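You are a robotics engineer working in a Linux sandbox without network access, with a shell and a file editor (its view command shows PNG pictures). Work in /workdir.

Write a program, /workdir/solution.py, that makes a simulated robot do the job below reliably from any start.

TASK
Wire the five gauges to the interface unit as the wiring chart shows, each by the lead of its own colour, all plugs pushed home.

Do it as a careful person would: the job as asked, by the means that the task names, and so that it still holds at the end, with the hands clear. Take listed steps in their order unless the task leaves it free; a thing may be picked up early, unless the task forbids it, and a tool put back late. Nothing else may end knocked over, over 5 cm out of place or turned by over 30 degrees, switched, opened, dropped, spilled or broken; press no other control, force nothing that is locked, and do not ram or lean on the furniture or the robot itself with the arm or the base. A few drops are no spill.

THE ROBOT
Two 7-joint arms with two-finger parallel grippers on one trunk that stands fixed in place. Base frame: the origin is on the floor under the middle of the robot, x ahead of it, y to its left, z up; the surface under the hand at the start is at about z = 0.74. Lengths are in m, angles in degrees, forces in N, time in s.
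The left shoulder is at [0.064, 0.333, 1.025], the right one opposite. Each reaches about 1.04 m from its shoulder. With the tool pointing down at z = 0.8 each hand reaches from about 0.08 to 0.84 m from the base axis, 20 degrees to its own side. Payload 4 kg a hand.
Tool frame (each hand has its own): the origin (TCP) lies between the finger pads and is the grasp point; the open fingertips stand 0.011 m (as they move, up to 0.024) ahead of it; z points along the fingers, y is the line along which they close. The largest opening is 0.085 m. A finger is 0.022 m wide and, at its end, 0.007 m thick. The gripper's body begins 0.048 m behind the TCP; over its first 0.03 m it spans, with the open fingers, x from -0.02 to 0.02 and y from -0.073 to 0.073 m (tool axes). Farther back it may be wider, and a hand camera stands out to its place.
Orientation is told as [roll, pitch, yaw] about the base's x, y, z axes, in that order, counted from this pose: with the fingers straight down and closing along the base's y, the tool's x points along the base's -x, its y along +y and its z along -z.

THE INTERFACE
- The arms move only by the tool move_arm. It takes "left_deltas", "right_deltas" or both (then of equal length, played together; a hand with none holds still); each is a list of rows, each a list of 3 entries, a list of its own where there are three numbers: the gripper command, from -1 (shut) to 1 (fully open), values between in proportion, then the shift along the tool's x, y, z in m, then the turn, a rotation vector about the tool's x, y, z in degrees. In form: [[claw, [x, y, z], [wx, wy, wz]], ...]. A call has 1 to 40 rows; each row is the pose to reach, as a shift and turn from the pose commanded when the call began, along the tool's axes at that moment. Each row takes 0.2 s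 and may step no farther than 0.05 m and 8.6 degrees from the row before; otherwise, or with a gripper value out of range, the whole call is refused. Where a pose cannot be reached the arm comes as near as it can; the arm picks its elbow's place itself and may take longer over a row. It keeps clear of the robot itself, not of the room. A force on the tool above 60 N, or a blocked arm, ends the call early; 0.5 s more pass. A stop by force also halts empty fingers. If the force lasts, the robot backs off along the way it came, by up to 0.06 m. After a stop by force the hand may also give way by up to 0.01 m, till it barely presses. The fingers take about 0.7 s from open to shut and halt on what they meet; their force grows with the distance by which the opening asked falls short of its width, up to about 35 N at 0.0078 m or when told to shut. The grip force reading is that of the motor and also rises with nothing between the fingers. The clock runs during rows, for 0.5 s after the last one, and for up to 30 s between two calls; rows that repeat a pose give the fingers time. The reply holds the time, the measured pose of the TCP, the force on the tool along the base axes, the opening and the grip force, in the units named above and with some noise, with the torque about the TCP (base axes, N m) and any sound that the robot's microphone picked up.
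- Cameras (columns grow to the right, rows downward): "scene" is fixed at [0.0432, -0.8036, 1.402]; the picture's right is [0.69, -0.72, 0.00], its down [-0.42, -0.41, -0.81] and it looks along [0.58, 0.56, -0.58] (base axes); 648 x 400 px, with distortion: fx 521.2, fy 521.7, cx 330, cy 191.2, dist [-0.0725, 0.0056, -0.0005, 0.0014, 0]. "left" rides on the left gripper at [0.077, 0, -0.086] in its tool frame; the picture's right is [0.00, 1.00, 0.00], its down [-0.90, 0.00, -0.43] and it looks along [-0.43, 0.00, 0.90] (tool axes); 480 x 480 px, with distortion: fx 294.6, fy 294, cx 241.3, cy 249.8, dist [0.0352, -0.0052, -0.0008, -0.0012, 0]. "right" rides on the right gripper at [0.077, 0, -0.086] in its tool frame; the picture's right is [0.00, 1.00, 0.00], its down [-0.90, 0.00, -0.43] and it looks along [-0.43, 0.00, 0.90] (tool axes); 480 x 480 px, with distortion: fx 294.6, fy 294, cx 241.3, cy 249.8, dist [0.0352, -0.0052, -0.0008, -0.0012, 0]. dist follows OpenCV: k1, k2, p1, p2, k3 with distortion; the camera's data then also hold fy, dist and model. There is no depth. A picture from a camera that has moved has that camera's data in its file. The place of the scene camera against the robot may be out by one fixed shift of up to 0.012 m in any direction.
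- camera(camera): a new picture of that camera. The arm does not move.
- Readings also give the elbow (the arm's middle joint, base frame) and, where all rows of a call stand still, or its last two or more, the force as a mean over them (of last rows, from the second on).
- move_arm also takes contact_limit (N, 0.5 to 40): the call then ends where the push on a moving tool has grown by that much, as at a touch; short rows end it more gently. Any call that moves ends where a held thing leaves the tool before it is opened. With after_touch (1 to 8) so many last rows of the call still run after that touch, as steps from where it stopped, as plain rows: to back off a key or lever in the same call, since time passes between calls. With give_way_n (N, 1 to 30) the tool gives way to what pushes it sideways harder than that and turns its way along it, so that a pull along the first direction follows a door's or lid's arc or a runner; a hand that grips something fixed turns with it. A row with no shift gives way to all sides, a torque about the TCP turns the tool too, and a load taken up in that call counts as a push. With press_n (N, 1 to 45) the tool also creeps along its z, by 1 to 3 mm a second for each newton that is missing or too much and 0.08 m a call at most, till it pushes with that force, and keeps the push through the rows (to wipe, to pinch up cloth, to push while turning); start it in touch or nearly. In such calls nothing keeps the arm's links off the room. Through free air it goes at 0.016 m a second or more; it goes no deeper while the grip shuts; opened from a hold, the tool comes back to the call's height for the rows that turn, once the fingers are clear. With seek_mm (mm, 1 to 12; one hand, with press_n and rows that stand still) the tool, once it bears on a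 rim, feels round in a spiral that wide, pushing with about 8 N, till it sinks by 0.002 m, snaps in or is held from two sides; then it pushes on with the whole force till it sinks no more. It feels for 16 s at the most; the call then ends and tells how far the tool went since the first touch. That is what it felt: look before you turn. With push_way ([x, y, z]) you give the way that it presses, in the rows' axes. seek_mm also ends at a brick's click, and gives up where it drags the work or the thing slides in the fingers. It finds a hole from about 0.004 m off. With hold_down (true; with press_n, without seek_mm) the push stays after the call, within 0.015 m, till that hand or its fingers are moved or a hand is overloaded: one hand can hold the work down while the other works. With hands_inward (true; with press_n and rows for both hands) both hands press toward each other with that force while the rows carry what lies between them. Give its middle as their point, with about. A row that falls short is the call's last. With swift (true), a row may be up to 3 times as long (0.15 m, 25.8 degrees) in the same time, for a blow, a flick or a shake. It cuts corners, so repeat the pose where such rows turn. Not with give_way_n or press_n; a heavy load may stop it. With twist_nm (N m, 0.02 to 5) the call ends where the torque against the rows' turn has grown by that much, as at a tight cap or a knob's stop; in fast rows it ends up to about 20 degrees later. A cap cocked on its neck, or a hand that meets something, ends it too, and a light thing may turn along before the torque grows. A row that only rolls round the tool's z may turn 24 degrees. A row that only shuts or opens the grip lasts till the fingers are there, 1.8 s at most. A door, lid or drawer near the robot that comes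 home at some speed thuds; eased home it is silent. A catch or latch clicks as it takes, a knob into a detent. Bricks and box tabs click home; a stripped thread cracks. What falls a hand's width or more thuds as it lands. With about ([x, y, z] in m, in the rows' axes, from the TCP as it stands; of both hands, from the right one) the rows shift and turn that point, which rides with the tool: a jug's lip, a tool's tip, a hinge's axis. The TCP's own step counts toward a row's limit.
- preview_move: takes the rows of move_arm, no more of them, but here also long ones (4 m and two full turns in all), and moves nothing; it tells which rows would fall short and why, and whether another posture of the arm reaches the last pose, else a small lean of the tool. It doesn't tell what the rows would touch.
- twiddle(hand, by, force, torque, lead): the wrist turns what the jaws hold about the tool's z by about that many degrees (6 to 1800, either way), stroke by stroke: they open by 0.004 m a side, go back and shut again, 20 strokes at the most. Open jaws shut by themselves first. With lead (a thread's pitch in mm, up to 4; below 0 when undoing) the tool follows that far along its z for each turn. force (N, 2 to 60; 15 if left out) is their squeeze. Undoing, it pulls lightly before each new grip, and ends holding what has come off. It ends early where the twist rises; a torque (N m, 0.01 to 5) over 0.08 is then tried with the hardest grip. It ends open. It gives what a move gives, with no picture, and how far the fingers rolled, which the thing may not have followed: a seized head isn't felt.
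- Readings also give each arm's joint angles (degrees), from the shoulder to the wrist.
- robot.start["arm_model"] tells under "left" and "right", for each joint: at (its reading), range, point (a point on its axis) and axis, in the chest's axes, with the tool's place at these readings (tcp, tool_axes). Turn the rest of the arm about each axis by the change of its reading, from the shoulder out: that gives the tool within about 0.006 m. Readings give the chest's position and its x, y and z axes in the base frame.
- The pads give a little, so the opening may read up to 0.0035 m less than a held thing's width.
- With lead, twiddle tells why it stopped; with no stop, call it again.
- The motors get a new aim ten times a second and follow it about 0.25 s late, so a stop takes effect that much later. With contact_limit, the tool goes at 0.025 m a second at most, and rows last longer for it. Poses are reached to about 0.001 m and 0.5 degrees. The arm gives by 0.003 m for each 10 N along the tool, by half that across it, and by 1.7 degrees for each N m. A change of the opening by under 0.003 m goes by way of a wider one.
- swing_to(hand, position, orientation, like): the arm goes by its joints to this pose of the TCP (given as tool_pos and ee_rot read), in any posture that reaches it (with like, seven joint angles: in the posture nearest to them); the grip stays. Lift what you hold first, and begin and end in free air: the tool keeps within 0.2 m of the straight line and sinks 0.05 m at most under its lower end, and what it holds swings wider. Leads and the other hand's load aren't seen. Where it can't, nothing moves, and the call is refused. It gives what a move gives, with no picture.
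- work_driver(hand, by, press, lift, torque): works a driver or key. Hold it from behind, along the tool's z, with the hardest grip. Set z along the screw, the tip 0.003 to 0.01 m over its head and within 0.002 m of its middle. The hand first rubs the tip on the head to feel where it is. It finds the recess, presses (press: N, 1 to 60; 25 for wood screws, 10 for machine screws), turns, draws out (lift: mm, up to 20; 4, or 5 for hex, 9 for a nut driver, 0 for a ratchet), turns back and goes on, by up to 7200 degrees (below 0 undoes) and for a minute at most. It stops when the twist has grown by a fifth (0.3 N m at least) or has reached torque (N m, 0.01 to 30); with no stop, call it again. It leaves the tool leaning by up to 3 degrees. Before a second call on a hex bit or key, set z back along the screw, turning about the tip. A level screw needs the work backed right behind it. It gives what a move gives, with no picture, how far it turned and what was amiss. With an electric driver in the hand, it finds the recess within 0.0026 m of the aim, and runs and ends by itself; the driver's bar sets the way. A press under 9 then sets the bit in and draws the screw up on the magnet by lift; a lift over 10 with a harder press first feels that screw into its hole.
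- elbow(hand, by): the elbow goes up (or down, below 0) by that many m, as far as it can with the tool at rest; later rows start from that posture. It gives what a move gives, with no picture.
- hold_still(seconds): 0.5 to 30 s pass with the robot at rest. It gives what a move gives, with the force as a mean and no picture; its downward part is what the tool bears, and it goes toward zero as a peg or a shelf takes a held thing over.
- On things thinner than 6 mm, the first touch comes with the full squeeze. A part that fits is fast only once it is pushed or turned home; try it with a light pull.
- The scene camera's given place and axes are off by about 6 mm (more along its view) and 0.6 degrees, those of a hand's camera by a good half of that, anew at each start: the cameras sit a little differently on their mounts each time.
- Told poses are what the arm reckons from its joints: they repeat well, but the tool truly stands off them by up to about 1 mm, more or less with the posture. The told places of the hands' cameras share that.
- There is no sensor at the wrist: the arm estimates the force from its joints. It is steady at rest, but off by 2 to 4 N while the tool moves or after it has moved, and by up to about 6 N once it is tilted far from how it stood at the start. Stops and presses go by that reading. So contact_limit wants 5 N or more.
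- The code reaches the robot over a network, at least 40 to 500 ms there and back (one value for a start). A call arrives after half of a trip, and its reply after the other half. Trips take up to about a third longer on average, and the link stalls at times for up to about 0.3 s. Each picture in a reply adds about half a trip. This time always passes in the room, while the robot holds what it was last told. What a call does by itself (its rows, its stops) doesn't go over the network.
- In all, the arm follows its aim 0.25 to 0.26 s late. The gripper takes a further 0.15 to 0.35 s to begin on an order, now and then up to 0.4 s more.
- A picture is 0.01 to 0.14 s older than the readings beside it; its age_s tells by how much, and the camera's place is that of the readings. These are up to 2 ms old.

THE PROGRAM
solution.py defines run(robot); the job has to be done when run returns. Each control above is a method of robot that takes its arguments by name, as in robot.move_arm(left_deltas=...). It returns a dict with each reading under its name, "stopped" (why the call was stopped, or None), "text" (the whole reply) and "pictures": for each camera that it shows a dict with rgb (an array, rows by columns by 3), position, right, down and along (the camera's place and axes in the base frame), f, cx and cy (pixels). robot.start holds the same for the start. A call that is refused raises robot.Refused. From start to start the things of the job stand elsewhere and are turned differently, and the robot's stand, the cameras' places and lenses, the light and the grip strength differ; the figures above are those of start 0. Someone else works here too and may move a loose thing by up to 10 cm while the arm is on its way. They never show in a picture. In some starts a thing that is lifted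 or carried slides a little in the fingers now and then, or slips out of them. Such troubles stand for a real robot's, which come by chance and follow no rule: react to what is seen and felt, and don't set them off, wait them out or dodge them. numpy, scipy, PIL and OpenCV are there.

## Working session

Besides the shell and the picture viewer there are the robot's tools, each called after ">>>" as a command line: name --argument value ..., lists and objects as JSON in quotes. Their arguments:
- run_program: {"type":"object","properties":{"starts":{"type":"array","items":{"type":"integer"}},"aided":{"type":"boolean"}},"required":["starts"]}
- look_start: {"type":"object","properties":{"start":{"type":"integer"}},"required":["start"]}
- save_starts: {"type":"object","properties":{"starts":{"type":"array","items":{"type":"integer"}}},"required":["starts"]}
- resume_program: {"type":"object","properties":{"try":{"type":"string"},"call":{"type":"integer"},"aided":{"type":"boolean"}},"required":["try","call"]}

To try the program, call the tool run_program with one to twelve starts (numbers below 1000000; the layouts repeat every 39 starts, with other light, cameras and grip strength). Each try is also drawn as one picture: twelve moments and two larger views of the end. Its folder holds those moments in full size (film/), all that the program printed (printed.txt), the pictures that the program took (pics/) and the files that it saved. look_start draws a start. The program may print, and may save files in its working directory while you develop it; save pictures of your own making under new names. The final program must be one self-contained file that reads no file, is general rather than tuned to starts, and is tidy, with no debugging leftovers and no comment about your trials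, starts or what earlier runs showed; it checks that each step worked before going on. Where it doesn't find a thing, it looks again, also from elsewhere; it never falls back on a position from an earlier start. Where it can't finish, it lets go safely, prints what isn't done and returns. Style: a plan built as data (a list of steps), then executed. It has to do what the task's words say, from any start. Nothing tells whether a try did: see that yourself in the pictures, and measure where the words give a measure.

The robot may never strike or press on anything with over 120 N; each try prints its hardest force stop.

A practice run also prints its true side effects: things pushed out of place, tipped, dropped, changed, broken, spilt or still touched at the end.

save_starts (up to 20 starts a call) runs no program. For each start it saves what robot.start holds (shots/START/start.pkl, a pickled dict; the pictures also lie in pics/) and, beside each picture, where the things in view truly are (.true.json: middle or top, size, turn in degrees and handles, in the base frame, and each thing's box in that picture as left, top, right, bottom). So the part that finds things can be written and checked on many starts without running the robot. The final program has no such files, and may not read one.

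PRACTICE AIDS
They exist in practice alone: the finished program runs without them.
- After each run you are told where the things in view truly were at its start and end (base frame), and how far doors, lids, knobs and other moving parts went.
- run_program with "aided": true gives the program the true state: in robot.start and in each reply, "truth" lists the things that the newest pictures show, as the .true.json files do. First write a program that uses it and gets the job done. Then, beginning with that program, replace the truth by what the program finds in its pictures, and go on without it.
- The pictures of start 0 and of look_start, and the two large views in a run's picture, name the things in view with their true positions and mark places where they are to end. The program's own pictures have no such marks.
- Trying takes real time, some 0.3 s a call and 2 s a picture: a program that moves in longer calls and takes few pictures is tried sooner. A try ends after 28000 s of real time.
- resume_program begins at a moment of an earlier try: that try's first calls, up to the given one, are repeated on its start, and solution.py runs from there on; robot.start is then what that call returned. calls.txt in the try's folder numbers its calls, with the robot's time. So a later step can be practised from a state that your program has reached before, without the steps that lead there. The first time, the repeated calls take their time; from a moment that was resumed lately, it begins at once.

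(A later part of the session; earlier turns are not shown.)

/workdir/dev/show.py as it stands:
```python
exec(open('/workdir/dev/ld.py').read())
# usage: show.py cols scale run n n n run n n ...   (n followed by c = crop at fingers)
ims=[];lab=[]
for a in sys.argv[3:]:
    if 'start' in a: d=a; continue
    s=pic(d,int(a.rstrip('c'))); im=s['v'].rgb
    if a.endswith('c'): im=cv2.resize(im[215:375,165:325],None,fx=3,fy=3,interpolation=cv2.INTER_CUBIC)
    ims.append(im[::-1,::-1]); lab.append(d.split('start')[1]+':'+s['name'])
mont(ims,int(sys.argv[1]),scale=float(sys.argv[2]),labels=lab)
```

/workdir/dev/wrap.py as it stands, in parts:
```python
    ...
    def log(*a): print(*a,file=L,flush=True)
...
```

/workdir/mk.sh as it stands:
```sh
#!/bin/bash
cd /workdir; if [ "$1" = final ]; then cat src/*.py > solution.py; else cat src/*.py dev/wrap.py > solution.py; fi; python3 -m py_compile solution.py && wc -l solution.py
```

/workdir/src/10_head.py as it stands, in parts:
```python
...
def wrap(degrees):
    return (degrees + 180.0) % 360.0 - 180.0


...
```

>>> run_program --starts '[0,3,8,12,25,32]' --aided true

```text
start 0: the program ran to its end; ended at 687 s after 442 calls; force stops 0; side effects: none; picture: runs/012_start0/film.png
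truly, at the start (base frame, m): yellow lead middle [0.468, -0.072, 0.743]; yellow plug middle [0.61, -0.059, 0.747], turned -96.0 degrees; yellow plug middle [0.602, -0.107, 0.747], turned -96.0 degrees; red lead middle [0.485, -0.115, 0.743]; red plug middle [0.615, -0.164, 0.747], turned -121.0 degrees; red plug middle [0.593, -0.209, 0.747], turned -120.0 degrees; white lead middle [0.482, -0.243, 0.743]; white plug middle [0.622, -0.259, 0.747], turned -107.0 degrees; white plug middle [0.607, -0.309, 0.747], turned -107.0 degrees; green lead middle [0.528, -0.339, 0.743]; green plug middle [0.668, -0.358, 0.747], turned -108.0 degrees; green plug middle [0.651, -0.408, 0.747], turned -108.0 degrees; blue lead middle [0.523, -0.541, 0.743]; blue plug middle [0.658, -0.503, 0.747], turned -85.0 degrees; blue plug middle [0.663, -0.555, 0.747], turned -85.0 degrees
truly, at the end (base frame, m): yellow lead middle [0.619, -0.376, 0.764]; yellow plug middle [0.7, -0.227, 0.774], turned -89.0 degrees; yellow plug middle [0.701, -0.53, 0.774], turned -90.0 degrees; red lead middle [0.598, -0.249, 0.759]; red plug middle [0.7, -0.062, 0.774], turned -87.0 degrees; red plug middle [0.7, -0.407, 0.774], turned -90.0 degrees; white lead middle [0.567, -0.365, 0.754]; white plug middle [0.7, -0.282, 0.774], turned -90.0 degrees; white plug middle [0.7, -0.448, 0.774], turned -90.0 degrees; green lead middle [0.527, -0.344, 0.743]; green plug middle [0.664, -0.31, 0.747], turned -80.0 degrees; green plug middle [0.661, -0.328, 0.747], turned -77.0 degrees; blue lead middle [0.621, -0.328, 0.762]; blue plug middle [0.7, -0.172, 0.773], turned -90.0 degrees; blue plug middle [0.7, -0.488, 0.774], turned -93.0 degrees; gauge frame middle [0.756, -0.172, 0.819], turned -90.0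 degrees
connect yellow plug in socket 5 of the interface unit - the plug is no longer where it lay
connect yellow plug in socket 5 of the interface unit - the plug had to be moved to a better place first
connect red plug in socket 1 of the gauge frame - the plug is no longer where it lay
connect green plug in socket 2 of the gauge frame - the plug had to be moved to a better place first
connect green plug in socket 2 of the gauge frame - the plug had to be moved to a better place first
connect green plug in socket 2 of the gauge frame - the fingers closed on nothing
connect green plug in socket 2 of the gauge frame - the fingers closed on nothing
connect green plug in socket 2 of the gauge frame - the fingers closed on nothing
connect green plug in socket 2 of the gauge frame - the fingers closed on nothing
connect green plug in socket 2 of the gauge frame - the fingers closed on nothing
connect green plug in socket 2 of the gauge frame - the fingers closed on nothing
connect green plug in socket 2 of the gauge frame - the fingers closed on nothing
inspect green plug in socket 2 of the gauge frame - the socket is empty
Not done: green plug in socket 2 of the gauge frame
t 686.5 pics 112 done 9

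start 3: the program ran to its end; ended at 491 s after 277 calls; force stops 0; side effects: none; picture: runs/012_start3/film.png
truly, at the start (base frame, m): yellow lead middle [0.365, -0.122, 0.742]; yellow plug middle [0.505, -0.139, 0.747], turned -107.0 degrees; yellow plug middle [0.491, -0.176, 0.747], turned -97.0 degrees; red lead middle [0.436, -0.176, 0.746]; red plug middle [0.578, -0.166, 0.747], turned -96.0 degrees; red plug middle [0.569, -0.219, 0.747], turned -98.0 degrees; white lead middle [0.456, -0.212, 0.743]; white plug middle [0.586, -0.267, 0.747], turned -123.0 degrees; white plug middle [0.557, -0.311, 0.747], turned -124.0 degrees; green lead middle [0.447, -0.416, 0.743]; green plug middle [0.587, -0.398, 0.747], turned -93.0 degrees; green plug middle [0.584, -0.45, 0.747], turned -93.0 degrees; blue lead middle [0.51, -0.649, 0.743]; blue plug middle [0.624, -0.566, 0.747], turned -65.0 degrees; blue plug middle [0.646, -0.613, 0.747], turned -65.0 degrees; white lamp module middle [0.629, 0.085, 0.75], turned 90.0 degrees
truly, at the end (base frame, m): yellow lead middle [0.531, -0.343, 0.759]; yellow plug middle [0.642, -0.221, 0.774], turned -90.0 degrees; yellow plug middle [0.64, -0.511, 0.774], turned -90.0 degrees; red lead middle [0.502, -0.228, 0.753]; red plug middle [0.64, -0.056, 0.774], turned -89.0 degrees; red plug middle [0.563, -0.42, 0.747], turned -117.0 degrees; white lead middle [0.509, -0.34, 0.752]; white plug middle [0.642, -0.276, 0.774], turned -89.0 degrees; white plug middle [0.64, -0.429, 0.774], turned -90.0 degrees; green lead middle [0.549, -0.242, 0.761]; green plug middle [0.64, -0.111, 0.774], turned -89.0 degrees; green plug middle [0.64, -0.347, 0.774], turned -90.0 degrees; blue lead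 middle [0.545, -0.316, 0.759]; blue plug middle [0.641, -0.166, 0.774], turned -89.0 degrees; blue plug middle [0.64, -0.47, 0.774], turned -90.0 degrees; gauge frame middle [0.697, -0.165, 0.819], turned -89.0 degrees
connect blue plug in socket 3 of the gauge frame - the plug is no longer where it lay
t 490.8 pics 74 done 10

start 8: the program ran to its end; ended at 644 s after 415 calls; force stops 0; side effects: none; picture: runs/012_start8/film.png
truly, at the start (base frame, m): yellow lead middle [0.319, -0.021, 0.742]; yellow plug middle [0.45, -0.074, 0.747], turned -122.0 degrees; yellow plug middle [0.422, -0.117, 0.747], turned -122.0 degrees; red lead middle [0.42, -0.237, 0.744]; red plug middle [0.529, -0.151, 0.747], turned -60.0 degrees; red plug middle [0.556, -0.196, 0.747], turned -63.0 degrees; white lead middle [0.402, -0.307, 0.743]; white plug middle [0.54, -0.276, 0.747], turned -83.0 degrees; white plug middle [0.541, -0.327, 0.747], turned -88.0 degrees; green lead middle [0.398, -0.41, 0.743]; green plug middle [0.532, -0.367, 0.747], turned -82.0 degrees; green plug middle [0.538, -0.417, 0.747], turned -87.0 degrees; blue lead middle [0.375, -0.462, 0.744]; blue plug middle [0.513, -0.471, 0.747], turned -98.0 degrees; blue plug middle [0.505, -0.523, 0.747], turned -106.0 degrees; white lamp module middle [0.579, 0.085, 0.75], turned 90.0 degrees
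truly, at the end (base frame, m): yellow lead middle [0.501, -0.364, 0.771]; yellow plug middle [0.591, -0.23, 0.774], turned -91.0 degrees; yellow plug middle [0.596, -0.526, 0.774], turned -87.0 degrees; red lead middle [0.49, -0.242, 0.76]; red plug middle [0.595, -0.066, 0.774], turned -91.0 degrees; red plug middle [0.588, -0.404, 0.774], turned -86.0 degrees; white lead middle [0.469, -0.375, 0.761]; white plug middle [0.59, -0.285, 0.774], turned -91.0 degrees; white plug middle [0.591, -0.444, 0.774], turned -86.0 degrees; green lead middle [0.497, -0.288, 0.766]; green plug middle [0.593, -0.121, 0.774], turned -89.0 degrees; green plug middle [0.585, -0.363, 0.774], turned -86.0 degrees; blue lead middle [0.486, -0.346, 0.76]; blue plug middle [0.592, -0.176, 0.774], turned -89.0 degrees; blue plug middle [0.593, -0.485, 0.774], turned -87.0 degrees; gauge frame middle [0.648, -0.177, 0.819], turned -91.0 degrees
connect yellow plug in socket 5 of the interface unit - the plug is no longer where it lay
connect red plug in socket 2 of the interface unit - the plug is no longer where it lay
connect red plug in socket 2 of the interface unit - the plug had to be moved to a better place first
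connect yellow plug in socket 5 of the interface unit - the plug is no longer where it lay
connect yellow plug in socket 5 of the interface unit - the plug is no longer where it lay
connect yellow plug in socket 5 of the interface unit - the plug is no longer where it lay
connect yellow plug in socket 5 of the interface unit - the plug is no longer where it lay
connect yellow plug in socket 5 of the interface unit - the plug is no longer where it lay
connect yellow plug in socket 5 of the interface unit - the plug is no longer where it lay
connect yellow plug in socket 5 of the interface unit - the plug is no longer where it lay
connect yellow plug in socket 5 of the interface unit - the plug is no longer where it lay
connect yellow plug in socket 5 of the interface unit - the plug is no longer where it lay
connect yellow plug in socket 5 of the interface unit - the plug is no longer where it lay
connect yellow plug in socket 5 of the interface unit - the plug is no longer where it lay
connect yellow plug in socket 5 of the interface unit - the plug is no longer where it lay
connect yellow plug in socket 5 of the interface unit - the plug is no longer where it lay
connect yellow plug in socket 5 of the interface unit - the plug is no longer where it lay
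connect yellow plug in socket 5 of the interface unit - the plug is no longer where it lay
connect yellow plug in socket 5 of the interface unit - the plug is no longer where it lay
connect yellow plug in socket 5 of the interface unit - the plug is no longer where it lay
connect yellow plug in socket 5 of the interface unit - the plug is no longer where it lay
t 644.4 pics 136 done 10

start 12: the program ran to its end; ended at 416 s after 282 calls; force stops 0; side effects: none; picture: runs/012_start12/film.png
truly, at the start (base frame, m): yellow lead middle [0.495, -0.055, 0.743]; yellow plug middle [0.631, -0.09, 0.747], turned -115.0 degrees; yellow plug middle [0.609, -0.138, 0.747], turned -115.0 degrees; red lead middle [0.459, -0.265, 0.743]; red plug middle [0.586, -0.203, 0.747], turned -75.0 degrees; red plug middle [0.6, -0.253, 0.747], turned -75.0 degrees; white lead middle [0.429, -0.38, 0.742]; white plug middle [0.568, -0.397, 0.747], turned -108.0 degrees; white plug middle [0.553, -0.447, 0.747], turned -108.0 degrees; green lead middle [0.497, -0.469, 0.744]; green plug middle [0.631, -0.438, 0.747], turned -82.0 degrees; green plug middle [0.638, -0.49, 0.747], turned -82.0 degrees; blue lead middle [0.519, -0.602, 0.743]; blue plug middle [0.653, -0.562, 0.747], turned -84.0 degrees; blue plug middle [0.659, -0.613, 0.747], turned -84.0 degrees; white lamp module middle [0.679, 0.035, 0.75], turned 90.0 degrees
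truly, at the end (base frame, m): yellow lead middle [0.601, -0.42, 0.764]; yellow plug middle [0.688, -0.27, 0.774], turned -90.0 degrees; yellow plug middle [0.693, -0.575, 0.774], turned -89.0 degrees; red lead middle [0.584, -0.283, 0.756]; red plug middle [0.689, -0.105, 0.774], turned -90.0 degrees; red plug middle [0.69, -0.451, 0.774], turned -89.0 degrees; white lead middle [0.556, -0.407, 0.753]; white plug middle [0.688, -0.325, 0.774], turned -90.0 degrees; white plug middle [0.691, -0.493, 0.774], turned -89.0 degrees; green lead middle [0.614, -0.314, 0.763]; green plug middle [0.689, -0.16, 0.774], turned -90.0 degrees; green plug middle [0.689, -0.411, 0.774], turned -88.0 degrees; blue lead middle [0.606, -0.378, 0.763]; blue plug middle [0.688, -0.215, 0.774], turned -90.0 degrees; blue plug middle [0.692, -0.534, 0.774], turned -89.0 degrees; gauge frame middle [0.744, -0.215, 0.819], turned -90.0 degrees
t 415.6 pics 73 done 10

start 25: the program ran to its end; ended at 1613 s after 1016 calls; force stops 0; side effects: none; picture: runs/012_start25/film.png
truly, at the start (base frame, m): yellow lead middle [0.491, -0.259, 0.744]; yellow plug middle [0.61, -0.182, 0.747], turned -65.0 degrees; yellow plug middle [0.628, -0.229, 0.747], turned -63.0 degrees; red lead middle [0.482, -0.301, 0.743]; red plug middle [0.626, -0.28, 0.747], turned -85.0 degrees; red plug middle [0.616, -0.327, 0.747], turned -92.0 degrees; white lead middle [0.479, -0.347, 0.744]; white plug middle [0.611, -0.394, 0.747], turned -117.0 degrees; white plug middle [0.586, -0.44, 0.747], turned -120.0 degrees; green lead middle [0.528, -0.49, 0.743]; green plug middle [0.667, -0.45, 0.747], turned -95.0 degrees; green plug middle [0.662, -0.502, 0.747], turned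 -95.0 degrees; blue lead middle [0.519, -0.631, 0.743]; blue plug middle [0.639, -0.558, 0.747], turned -70.0 degrees; blue plug middle [0.657, -0.607, 0.747], turned -70.0 degrees; white lamp module middle [0.679, -0.015, 0.75], turned 90.0 degrees
truly, at the end (base frame, m): yellow lead middle [0.58, -0.466, 0.752]; yellow plug middle [0.697, -0.329, 0.774], turned -88.0 degrees; yellow plug middle [0.575, -0.648, 0.747], turned 39.0 degrees; red lead middle [0.569, -0.454, 0.753]; red plug middle [0.696, -0.512, 0.748], turned -94.0 degrees; red plug middle [0.683, -0.499, 0.747], turned -87.0 degrees; white lead middle [0.585, -0.47, 0.751]; white plug middle [0.699, -0.384, 0.774], turned -88.0 degrees; white plug middle [0.709, -0.533, 0.773], turned -96.0 degrees; green lead middle [0.609, -0.337, 0.756]; green plug middle [0.62, -0.28, 0.747], turned -77.0 degrees; green plug middle [0.695, -0.219, 0.774], turned -88.0 degrees; blue lead middle [0.497, -0.603, 0.745]; blue plug middle [0.596, -0.554, 0.75], turned -95.0 degrees; blue plug middle [0.659, -0.589, 0.747], turned -73.0 degrees; interface unit middle [0.766, -0.538, 0.776], turned -95.0 degrees
nnect blue plug in socket 4 of the interface unit - the plug had to be moved to a better place first
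connect blue plug in socket 4 of the interface unit - the arm fell short
connect blue plug in socket 4 of the interface unit - the pin did not find the hole
connect blue plug in socket 4 of the interface unit - the plug had to be moved to a better place first
connect blue plug in socket 4 of the interface unit - the plug had to be moved to a better place first
inspect yellow plug in socket 5 of the interface unit - the socket is empty
inspect blue plug in socket 4 of the interface unit - the socket is empty
inspect red plug in socket 2 of the interface unit - the socket is empty
connect red plug in socket 2 of the interface unit - the plug is no longer where it lay
connect red plug in socket 2 of the interface unit - the plug had to be moved to a better place first
connect red plug in socket 2 of the interface unit - the pin did not find the hole
connect red plug in socket 2 of the interface unit - the pin did not find the hole
connect red plug in socket 2 of the interface unit - the plug had to be moved to a better place first
connect red plug in socket 2 of the interface unit - the pin did not find the hole
connect red plug in socket 2 of the interface unit - the socket is empty
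connect red plug in socket 2 of the interface unit - the socket is empty
inspect yellow plug in socket 5 of the interface unit - the socket is empty
inspect blue plug in socket 4 of the interface unit - the socket is empty
inspect white plug in socket 3 of the interface unit - the socket is empty
connect white plug in socket 3 of the interface unit - the plug is no longer where it lay
connect white plug in socket 3 of the interface unit - the plug is no longer where it lay
connect white plug in socket 3 of the interface unit - the plug is no longer where it lay
inspect green plug in socket 1 of the interface unit - the socket is empty
Not done: red plug in socket 1 of the gauge frame
Not done: red plug in socket 2 of the interface unit
Not done: green plug in socket 2 of the gauge frame
Not done: green plug in socket 1 of the interface unit
Not done: blue plug in socket 3 of the gauge frame
Not done: blue plug in socket 4 of the interface unit
Not done: yellow plug in socket 4 of the gauge frame
Not done: yellow plug in socket 5 of the interface unit
Not done: white plug in socket 5 of the gauge frame
Not done: white plug in socket 3 of the interface unit
t 1613.2 pics 244 done 0

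start 32: the program ran to its end; ended at 647 s after 429 calls; force stops 0; side effects: none; picture: runs/012_start32/film.png
truly, at the start (base frame, m): yellow lead middle [0.404, -0.189, 0.743]; yellow plug middle [0.507, -0.093, 0.747], turned -58.0 degrees; yellow plug middle [0.535, -0.137, 0.747], turned -58.0 degrees; red lead middle [0.327, -0.306, 0.742]; red plug middle [0.467, -0.293, 0.747], turned -95.0 degrees; red plug middle [0.463, -0.344, 0.747], turned -95.0 degrees; white lead middle [0.4, -0.36, 0.743]; white plug middle [0.532, -0.343, 0.747], turned -82.0 degrees; white plug middle [0.54, -0.394, 0.747], turned -82.0 degrees; green lead middle [0.391, -0.442, 0.743]; green plug middle [0.531, -0.431, 0.747], turned -96.0 degrees; green plug middle [0.526, -0.482, 0.747], turned -96.0 degrees; blue lead middle [0.424, -0.532, 0.743]; blue plug middle [0.564, -0.517, 0.747], turned -94.0 degrees; blue plug middle [0.56, -0.569, 0.747], turned -94.0 degrees; white lamp module middle [0.579, 0.035, 0.75], turned 90.0 degrees
truly, at the end (base frame, m): yellow lead middle [0.533, -0.437, 0.763]; yellow plug middle [0.589, -0.277, 0.774], turned -88.0 degrees; yellow plug middle [0.631, -0.583, 0.774], turned -88.0 degrees; red lead middle [0.503, -0.309, 0.754]; red plug middle [0.584, -0.112, 0.774], turned -88.0 degrees; red plug middle [0.618, -0.462, 0.772], turned -84.0 degrees; white lead middle [0.484, -0.395, 0.753]; white plug middle [0.59, -0.332, 0.774], turned -88.0 degrees; white plug middle [0.622, -0.502, 0.774], turned -88.0 degrees; green lead middle [0.484, -0.328, 0.751]; green plug middle [0.585, -0.167, 0.774], turned -87.0 degrees; green plug middle [0.613, -0.422, 0.772], turned -83.0 degrees; blue lead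 middle [0.497, -0.391, 0.756]; blue plug middle [0.587, -0.222, 0.774], turned -88.0 degrees; blue plug middle [0.626, -0.543, 0.773], turned -88.0 degrees; white lamp module middle [0.579, 0.035, 0.75], turned 90.0 degrees
inspect yellow plug in socket 5 of the interface unit - the socket is empty
inspect blue plug in socket 4 of the interface unit - the socket is empty
inspect white plug in socket 3 of the interface unit - the socket is empty
inspect red plug in socket 2 of the interface unit - the socket is empty
inspect green plug in socket 1 of the interface unit - stopped in row 5 (right hand): the held thing left the tool; the commanded pose is now the measured one
inspect green plug in socket 1 of the interface unit - the socket is empty
Not done: red plug in socket 2 of the interface unit
Not done: green plug in socket 1 of the interface unit
Not done: blue plug in socket 4 of the interface unit
Not done: yellow plug in socket 5 of the interface unit
Not done: white plug in socket 3 of the interface unit
t 647.0 pics 110 done 5
```

```bash
cd /workdir; wc -l src/*
```

```text
  100 src/10_head.py
  152 src/20_view.py
  147 src/30_panel.py
   73 src/40_chart.py
  161 src/50_plug.py
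  165 src/60_grasp.py
  412 src/70_job.py
 1210 total
```

```bash
cd /workdir && ls && cat mk.sh && wc -l src/* dev/* && cat src/10_head.py src/20_view.py src/30_panel.py
```

```text
__pycache__
dev
mk.sh
pics
runs
shots
solution.py
src
start0
v
#!/bin/bash
cd /workdir; if [ "$1" = final ]; then cat src/*.py > solution.py; else cat src/*.py dev/wrap.py > solution.py; fi; python3 -m py_compile solution.py && wc -l solution.py
  100 src/10_head.py
  152 src/20_view.py
  147 src/30_panel.py
   73 src/40_chart.py
  161 src/50_plug.py
  165 src/60_grasp.py
  412 src/70_job.py
   48 dev/base.py
   21 dev/cam.py
   13 dev/e1.py
   43 dev/e2.py
   18 dev/e3.py
   29 dev/kin.py
   47 dev/ld.py
   14 dev/mont.py
   12 dev/pushes.py
   27 dev/s1.py
    9 dev/show.py
   11 dev/t_plan.py
   49 dev/t_ring.py
   62 dev/wrap.py
 1613 total
"""Wire five gauges to the interface unit as the wiring chart shows.

The right hand does the work, guided by its own camera.  It finds the sockets,
calibrates the camera on them, reads the chart and builds a list of steps, one
for each plug, which it then works off and finally inspects.
"""
import functools
import itertools
from dataclasses import dataclass

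import cv2
import numpy as np
from scipy import ndimage, optimize
from scipy.spatial.transform import Rotation

# Sizes of the things (m).  Lengths along a plug count from the middle of its body.
BENCH_ABOUT = 0.74
SOCKET_HEIGHT = 0.034
RING_INNER = 0.0074
BODY_RADIUS, BODY_HALF = 0.007, 0.014
BOOT_RADIUS, BOOT_END_RADIUS, BOOT_END = 0.0045, 0.003, -0.0235
PIN_TIP = 0.023
CABLE_RADIUS, CABLE_LENGTH = 0.002, 0.46

# The hand.
FULL_OPENING, PICK_OPENING = 0.085, 0.024
FINGER_HALF_WIDTH = 0.011
WORK_LEAN, LEAST_LEAN, MOST_LEAN = 15.0, 7.0, 32.0
MOST_YAW = 100.0
TIP_DROP = 0.0274      # of the fingertips under the TCP, at the working lean
GRIP_BEHIND = 0.008    # of the TCP behind the middle of a plug
GRIP_DEPTH = 0.0225    # of a held plug's middle ahead of the TCP, at most
CLEAR_ROWS = 262       # of the hand's pictures, in which no finger shows
SAFE_HEIGHT = 0.2      # of the TCP over the bench, clear of all things
SHOULDER, ARM_LENGTH, HAND_LENGTH = np.array([0.064, -0.333, 1.025]), 0.72, 0.305

# Share of red, green and blue in each lead's colour, after balancing on the bench.
HUES = {
    "red": (0.57, 0.22, 0.21),
    "green": (0.23, 0.47, 0.30),
    "blue": (0.20, 0.28, 0.52),
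    "yellow": (0.48, 0.37, 0.15),
}
COLOURS = (*HUES, "white")

UP = np.array([0.0, 0.0, 1.0])
TOOL_DOWN = np.diag([-1.0, 1.0, -1.0])


class Setback(Exception):
    """A step did not work out."""


def unit(vector):
    return vector / (np.linalg.norm(vector, axis=-1, keepdims=True) + 1e-12)


def wrap(degrees):
    return (degrees + 180.0) % 360.0 - 180.0


def bearing(yaw, pitch=0.0):
    """Unit vectors with this heading and rise, in degrees."""
    yaw, pitch = np.broadcast_arrays(np.radians(yaw), np.radians(pitch))
    return np.stack([np.cos(yaw) * np.cos(pitch), np.sin(yaw) * np.cos(pitch), np.sin(pitch)], -1)


def tool_axes(yaw, lean, roll=0.0):
    """Tool axes with the fingers leaning forward by `lean` along the heading `yaw`."""
    return Rotation.from_euler("xyz", [roll, -lean, yaw], degrees=True).as_matrix() @ TOOL_DOWN


def heading(vector):
    return float(np.degrees(np.arctan2(vector[1], vector[0])))


def in_reach(position, axes):
    return np.linalg.norm(position - HAND_LENGTH * axes[:, 2] - SHOULDER) < ARM_LENGTH


def peaks(score, least, spacing, most):
    """Indices of the highest local maxima of a score map, best first."""
    found = np.argwhere((score >= least) & (score == ndimage.maximum_filter(score, spacing)))
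    return found[np.argsort(-score[tuple(found.T)])][:most]


def best_fit(rate, begin, freedoms, first_count=15):
    """Coarse-to-fine search for the best rated pose; each freedom is the farthest change to try.

    `rate` takes poses and the half-width in pixels across which to feel for edges.
    """
    pose = np.asarray(begin, float)
    for count, span, blur in ((first_count, 1.0, 2.0), (9, 0.25, 1.2), (9, 0.08, 0.8)):
        trials = np.array(list(itertools.product(np.linspace(-span, span, count), repeat=len(freedoms))))
        poses = pose + trials @ np.array(freedoms)
        scores = rate(poses, blur)
        pose = poses[scores.argmax()]
    return pose, float(scores.max())


# ---------------------------------------------------------------- camera and hand

class View:
    """One picture of the hand camera, placed with the calibrated mount error."""

    def __init__(self, picture, mount_error):
        self.rgb = np.asarray(picture["rgb"], np.float32)
        self.told_position = np.array(picture["position"], float)
        self.told_axes = np.array([picture[k] for k in ("right", "down", "along")], float).T
        self.focal = np.array([picture["f"], picture.get("fy", picture["f"])])
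        self.middle = np.array([picture["cx"], picture["cy"]])
        self.distortion = np.array(picture.get("dist", np.zeros(5)), float)
        self.place(mount_error)

    def place(self, mount_error):
        self.position = self.told_position + self.told_axes @ mount_error[:3]
        self.axes = self.told_axes @ Rotation.from_rotvec(mount_error[3:]).as_matrix()

    def project(self, points):
        local = (points - self.position) @ self.axes
        depth = np.maximum(local[..., 2], 1e-3)
        x, y = np.clip(local[..., 0] / depth, -1.5, 1.5), np.clip(local[..., 1] / depth, -1.5, 1.5)
        k1, k2, p1, p2, k3 = self.distortion
        r2 = x * x + y * y
        gain = 1 + r2 * (k1 + r2 * (k2 + r2 * k3))
        bent = [x * gain + 2 * p1 * x * y + p2 * (r2 + 2 * x * x),
                y * gain + 2 * p2 * x * y + p1 * (r2 + 2 * y * y)]
        return np.stack(bent, -1) * self.focal + self.middle

    def at_pixels(self, pixels, image=None):
        """Colours at these pixels; nan outside the picture."""
        flat = pixels.reshape(-1, 2).astype(np.float32)
        grid = np.pad(flat, ((0, -len(flat) % 1024), (0, 0))).reshape(-1, 1024, 2)
        colours = cv2.remap(self.rgb if image is None else image, grid, None, cv2.INTER_LINEAR,
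                            borderValue=(np.nan,) * 3)
        return colours.reshape(-1, 3)[:len(flat)].reshape(*pixels.shape[:-1], 3)

    def at(self, points):
        return self.at_pixels(self.project(points))

    def clear_at(self, points):
        """Colours of these points; nan also in the rows where the fingers show."""
        return self.at_pixels(self.project(points), self.rgb[:CLEAR_ROWS])

    def edge(self, pixels, across):
        """By what ratio each colour brightens across these pixels, as a logarithm."""
        return np.nan_to_num(np.log((self.at_pixels(pixels + across) + 25) / (self.at_pixels(pixels - across) + 25)))


class Hand:
    """One arm, moved through poses in the base frame."""

    def __init__(self, robot, side):
        self.robot, self.side = robot, side
        self.read(robot.start)
        self.aim, self.aim_axes, self.aim_weight = self.position, self.axes, 100
        self.width = min(self.opening, FULL_OPENING)
        self.mount_error = np.zeros(6)
        view = View(robot.start["pictures"][side], self.mount_error)
        self.camera_offset = self.axes.T @ (view.position - self.position)
        self.camera_axes = self.axes.T @ view.axes

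    def read(self, reply):
        self.position = np.array(reply[self.side + "_tool_pos"])
        turn = Rotation.from_euler("xyz", reply[self.side + "_ee_rot"], degrees=True)
        self.axes = turn.as_matrix() @ TOOL_DOWN
        self.force = np.array(reply[self.side + "_wrist_force"])
        self.opening = reply[self.side + "_opening"]
        self.joints = reply[self.side + "_joint angles"]
        self.stopped = reply["stopped"]
        self.heard = str(reply.get("heard", ""))

    def follow_reading(self):
        """Draw the reckoned commanded pose toward the measured one, as a running mean."""
        self.aim_weight += 1
        turn = Rotation.from_matrix(self.aim_axes.T @ self.axes).as_rotvec()
        self.aim = self.aim + (self.position - self.aim) / self.aim_weight
        self.aim_axes = self.aim_axes @ Rotation.from_rotvec(turn / self.aim_weight).as_matrix()

    def play(self, poses, touching=False, **options):
        """One call through these poses; true if the hand got there.  When touching it may lag behind."""
        claw = 2 * self.width / FULL_OPENING - 1
        rows = [[claw, (self.aim_axes.T @ (position - self.aim)).tolist(),
                 Rotation.from_matrix(self.aim_axes.T @ axes).as_rotvec(degrees=True).tolist()]
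                for position, axes in poses]
        self.read(self.robot.move_arm(**{self.side + "_deltas": rows}, **options))
        self.aim, self.aim_axes = poses[-1]
        near = np.linalg.norm(self.position - self.aim) < 0.006 and np.abs(self.axes - self.aim_axes).max() < 0.06
        arrived = not self.stopped and (near or touching)
        if not arrived:
            self.aim_weight = 0
        if not (arrived and touching):
            self.follow_reading()
        return arrived

    def travel(self, waypoints, step=0.04, rest=0, **options):
        """Straight lines through (position, axes) waypoints; true if the hand got there."""
        poses = [(self.aim, self.aim_axes)]
        for position, axes in waypoints:
            begin, begin_axes = poses[-1]
            shift = np.asarray(position, float) - begin
            turn = Rotation.from_matrix(begin_axes.T @ axes).as_rotvec()
            count = int(max(np.linalg.norm(shift) / step, np.linalg.norm(turn) / np.radians(8))) + 1
            poses += [(begin + shift * part, begin_axes @ Rotation.from_rotvec(turn * part).as_matrix())
                      for part in np.arange(1, count + 1) / count]
        poses = poses[1:] + poses[-1:] * rest
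        return all(self.play(poses[k:k + 40], **options) for k in range(0, len(poses), 40))

    def move(self, position, axes=None, **options):
        if not self.travel([(position, self.aim_axes if axes is None else axes)], **options):
            raise Setback(self.stopped or "the arm fell short")

    def feel(self, position):
        """Go slowly toward a position, as far as nothing resists; true if the hand got there."""
        return self.travel([(position, self.aim_axes)], step=0.003, rest=1, touching=True, contact_limit=7)

    def grip(self, width):
        self.width = width
        self.play([(self.aim, self.aim_axes)], touching=True)

    def swing(self, position, lean, like):
        self.read(self.robot.swing_to(hand=self.side, position=list(position),
                                      orientation=[0, -lean, 0], like=list(like)))
        self.aim, self.aim_axes, self.aim_weight = np.array(position), tool_axes(0, lean), 20
        if self.stopped:
            self.aim_weight = 0
            self.follow_reading()

    def look(self):
        return View(self.robot.camera(camera=self.side)["pictures"][self.side], self.mount_error)

    def look_from(self, eye, yaw=0.0, lean=0.0):
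        """Bring the camera to `eye` and take a picture."""
        axes = tool_axes(yaw, lean)
        self.move(np.asarray(eye) - axes @ self.camera_offset, axes, rest=1)
        return self.look()

    def look_down(self, target, height, tilt, lean):
        """Look at a point from `tilt` degrees before its plumb line, or more slantwise if that is out of reach."""
        for more in range(0, 31, 3):
            eye = target + height * np.array([-np.tan(np.radians(tilt + more)), 0, 1])
            axes = tool_axes(0, lean + more)
            if in_reach(eye - axes @ self.camera_offset, axes):
                break
        return self.look_from(eye, 0, lean + more)

    def pose_in(self, view):
        """The tool's pose at the moment of a picture."""
        axes = view.told_axes @ self.camera_axes.T
        return view.told_position - axes @ self.camera_offset, axes


# ---------------------------------------------------------------- sockets

@dataclass(eq=False)
class Panel:
    """The upright front of a box with a row of five ringed sockets, counted from the left."""
    name: str
    pitch: float
    ring_outer: float
    dark_rings: bool
    width: float
    tiers: tuple  # (setback, height) of each tier of the box
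    middle: np.ndarray = None
    yaw: float = 0.0

    @property
    def inward(self):
        return bearing(self.yaw)

    @property
    def right(self):
        return bearing(self.yaw - 90)

    def hole(self, index):
        return self.middle + (index - 2) * self.pitch * self.right

    def gap(self, points):
        """Level distance of points from the box and all that lies behind it."""
        offset = points - self.middle
        return np.maximum(-offset @ self.inward, np.abs(offset @ self.right) - self.width / 2)

    def spokes(self, count):
        angle = np.arange(count)[:, None] * 2 * np.pi / count
        return np.cos(angle) * self.right + np.sin(angle) * UP


def ring_contrast(view, panel, centres, hidden_share):
    """How clearly a ring stands out round each centre, and the colour by which it does."""
    spokes = panel.spokes(16)
    radii = (0.0054, (RING_INNER + panel.ring_outer) / 2, panel.ring_outer + 0.002)
    inside, ring, outside = (view.at(centres[..., None, :] + spokes * r) for r in radii)
    over_inside, over_outside = np.nan_to_num(ring - inside), np.nan_to_num(ring - outside)
    tint = unit((over_inside + over_outside).mean(-2))
    steps = np.minimum((over_inside * tint[..., None, :]).sum(-1), (over_outside * tint[..., None, :]).sum(-1))
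    hidden = int(hidden_share * len(spokes))
    contrast = np.sort(steps, -1)[..., hidden:hidden + 6].mean(-1)
    return np.where((tint.max(-1) < 0) == panel.dark_rings, contrast, 0.0), tint


def find_panel(view, panel, height):
    """Search a whole picture for the panel's row of rings; true if it was found and placed."""
    xs, ys = np.arange(0.10, 0.62, 0.003), np.arange(-0.42, 0.42, 0.002)
    grid = np.stack(np.meshgrid(xs + view.position[0], ys + view.position[1], [height], indexing="ij"), -1)[:, :, 0]
    score = np.concatenate([ring_contrast(view, panel, part, 0.1)[0] for part in np.array_split(grid, 12)])
    cells = tuple(peaks(score, 6.0, 9, 40).T)
    rings, strengths = grid[cells], score[cells]
    rows = []
    for first, last in itertools.permutations(rings, 2):
        span = last - first
        stretch = np.linalg.norm(span) / (4 * panel.pitch)
        if abs(stretch - 1) < 0.15 and -span[1] > 1.5 * abs(span[0]):
            gaps = np.linalg.norm(np.linspace(first, last, 5)[:, None] - rings, axis=-1)
            if gaps.min(1).max() < 0.006:
                rows.append((strengths[gaps.argmin(1)].sum(), first, last, stretch))
    if not rows:
        return False
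    _, first, last, stretch = max(rows, key=lambda row: row[0])
    panel.middle = view.position + ((first + last) / 2 - view.position) / stretch
    panel.yaw = np.degrees(np.arctan2(last[0] - first[0], first[1] - last[1]))
    return True


def find_ring(view, panel, index, reach):
    """The point of the panel's plane at which a socket's ring is seen, or None."""
    offsets = np.arange(-reach, reach + 1e-6, 0.001)
    centres = (panel.hole(index) + offsets[:, None, None] * panel.right + offsets[:, None] * UP).reshape(-1, 3)
    contrast, tints = ring_contrast(view, panel, centres, 0.25)
    best = contrast.argmax()
    if contrast[best] < 15:
        return None
    centre, spokes = centres[best], panel.spokes(40)
    plane = np.array([panel.right, UP])
    radii = np.arange(0.004, 0.0155, 0.0001)
    for _ in range(2):
        profile = view.at(centre + spokes[:, None] * radii[:, None]) @ tints[best]
        slope = np.nan_to_num(ndimage.gaussian_filter1d(profile, 4, axis=1, order=1))
        misses = np.array([radii[np.where(np.abs(radii - edge) < 0.002, sign * slope, -np.inf).argmax(1)] - edge
                           for edge, sign in ((RING_INNER, 1), (panel.ring_outer, -1))]) * 1000
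        fit = optimize.least_squares(lambda q: (misses - q[2:, None] - spokes @ plane.T @ q[:2]).ravel(),
                                     np.zeros(4), loss="cauchy", f_scale=0.2)
        centre = centre + fit.x[:2] @ plane / 1000
    return centre if np.mean(np.abs(fit.fun) < 0.4) > 0.6 else None


def ring_sightings(view, panels, reach):
    """(view, panel, index, pixel) for every ring that a picture shows."""
    found = [(panel, index, find_ring(view, panel, index, reach)) for panel in panels for index in range(5)]
    return [(view, panel, index, view.project(point)) for panel, index, point in found if point is not None]


def finger_sighting(view, position, axes):
    """(view, point, column): a point on the seam of the shut fingers, and where it shows before a light ground."""
    across, along = np.meshgrid(np.arange(-0.028, 0.028, 0.0002), np.arange(0.008, 0.02, 0.001))
    strip = position + np.dstack([0 * across + FINGER_HALF_WIDTH, across, along]) @ axes.T
    light = view.at(strip).max(-1)
    dark = np.median(light < np.percentile(light, (5, 80)).mean(), 0)
    seam = position + axes @ (FINGER_HALF_WIDTH, 0, along.mean())
    offset = across.min() + 0.0001 * np.convolve(dark, dark).argmax()
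    return view, seam, view.project(seam + offset * axes[:, 1])[0]


def adjust(sightings, fingers, panels, mount_error, height, height_doubt):
    """Fit the camera's mount error and the panels' places; gives the error and the misfit in pixels."""
    finger_view, seam, seam_column = fingers
    views = {finger_view, *(sighting[0] for sighting in sightings)}

    def misfit(values):
        for view in views:
            view.place(values[:6])
        for panel, place in zip(panels, values[6:].reshape(-1, 4)):
            panel.middle, panel.yaw = place[:3].copy(), np.degrees(place[3])
        pixels = [view.project(panel.hole(index)) - pixel for view, panel, index, pixel in sightings]
        pixels = np.ravel(pixels) / 0.5
        return np.r_[np.sign(pixels) * np.sqrt(2 * np.hypot(1, pixels) - 2), values[:3] / 0.006,
                     values[3:6] / 0.02, (values[8::4] - height) / height_doubt,
                     (finger_view.project(seam)[0] - seam_column) / 0.1]

    begin = np.r_[mount_error, np.ravel([[*panel.middle, np.radians(panel.yaw)] for panel in panels])]
    values = optimize.least_squares(misfit, begin, x_scale=1e-3, max_nfev=40).x
    return values[:6], 0.5 * np.median(np.abs(misfit(values)[:2 * len(sightings)]))


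def check_panel(view, panel):
    """How far to the right and inward the panel's rings show from their known place, and how clearly."""
    spokes = np.tile(panel.spokes(20), (2, 1))
    signs = np.repeat([1.0, -1.0], 20) * (-1 if panel.dark_rings else 1)
    rims = np.repeat([RING_INNER, panel.ring_outer], 20)[:, None] * spokes
    points = np.array([panel.hole(index) + rims for index in range(5)])
    across = unit(view.project(points + 0.001 * spokes) - view.project(points)) * signs[:, None]

    def rate(shifts, blur):
        moved = points + (shifts @ [panel.right, panel.inward])[:, None, None]
        strength = view.edge(view.project(moved), blur * across).max(-1).clip(0)
        return np.sqrt(np.prod(np.split(strength / (strength + 0.3), 2, -1), 0)).mean((1, 2))

    return best_fit(rate, (0, 0), 0.012 * np.eye(2), 25)
```

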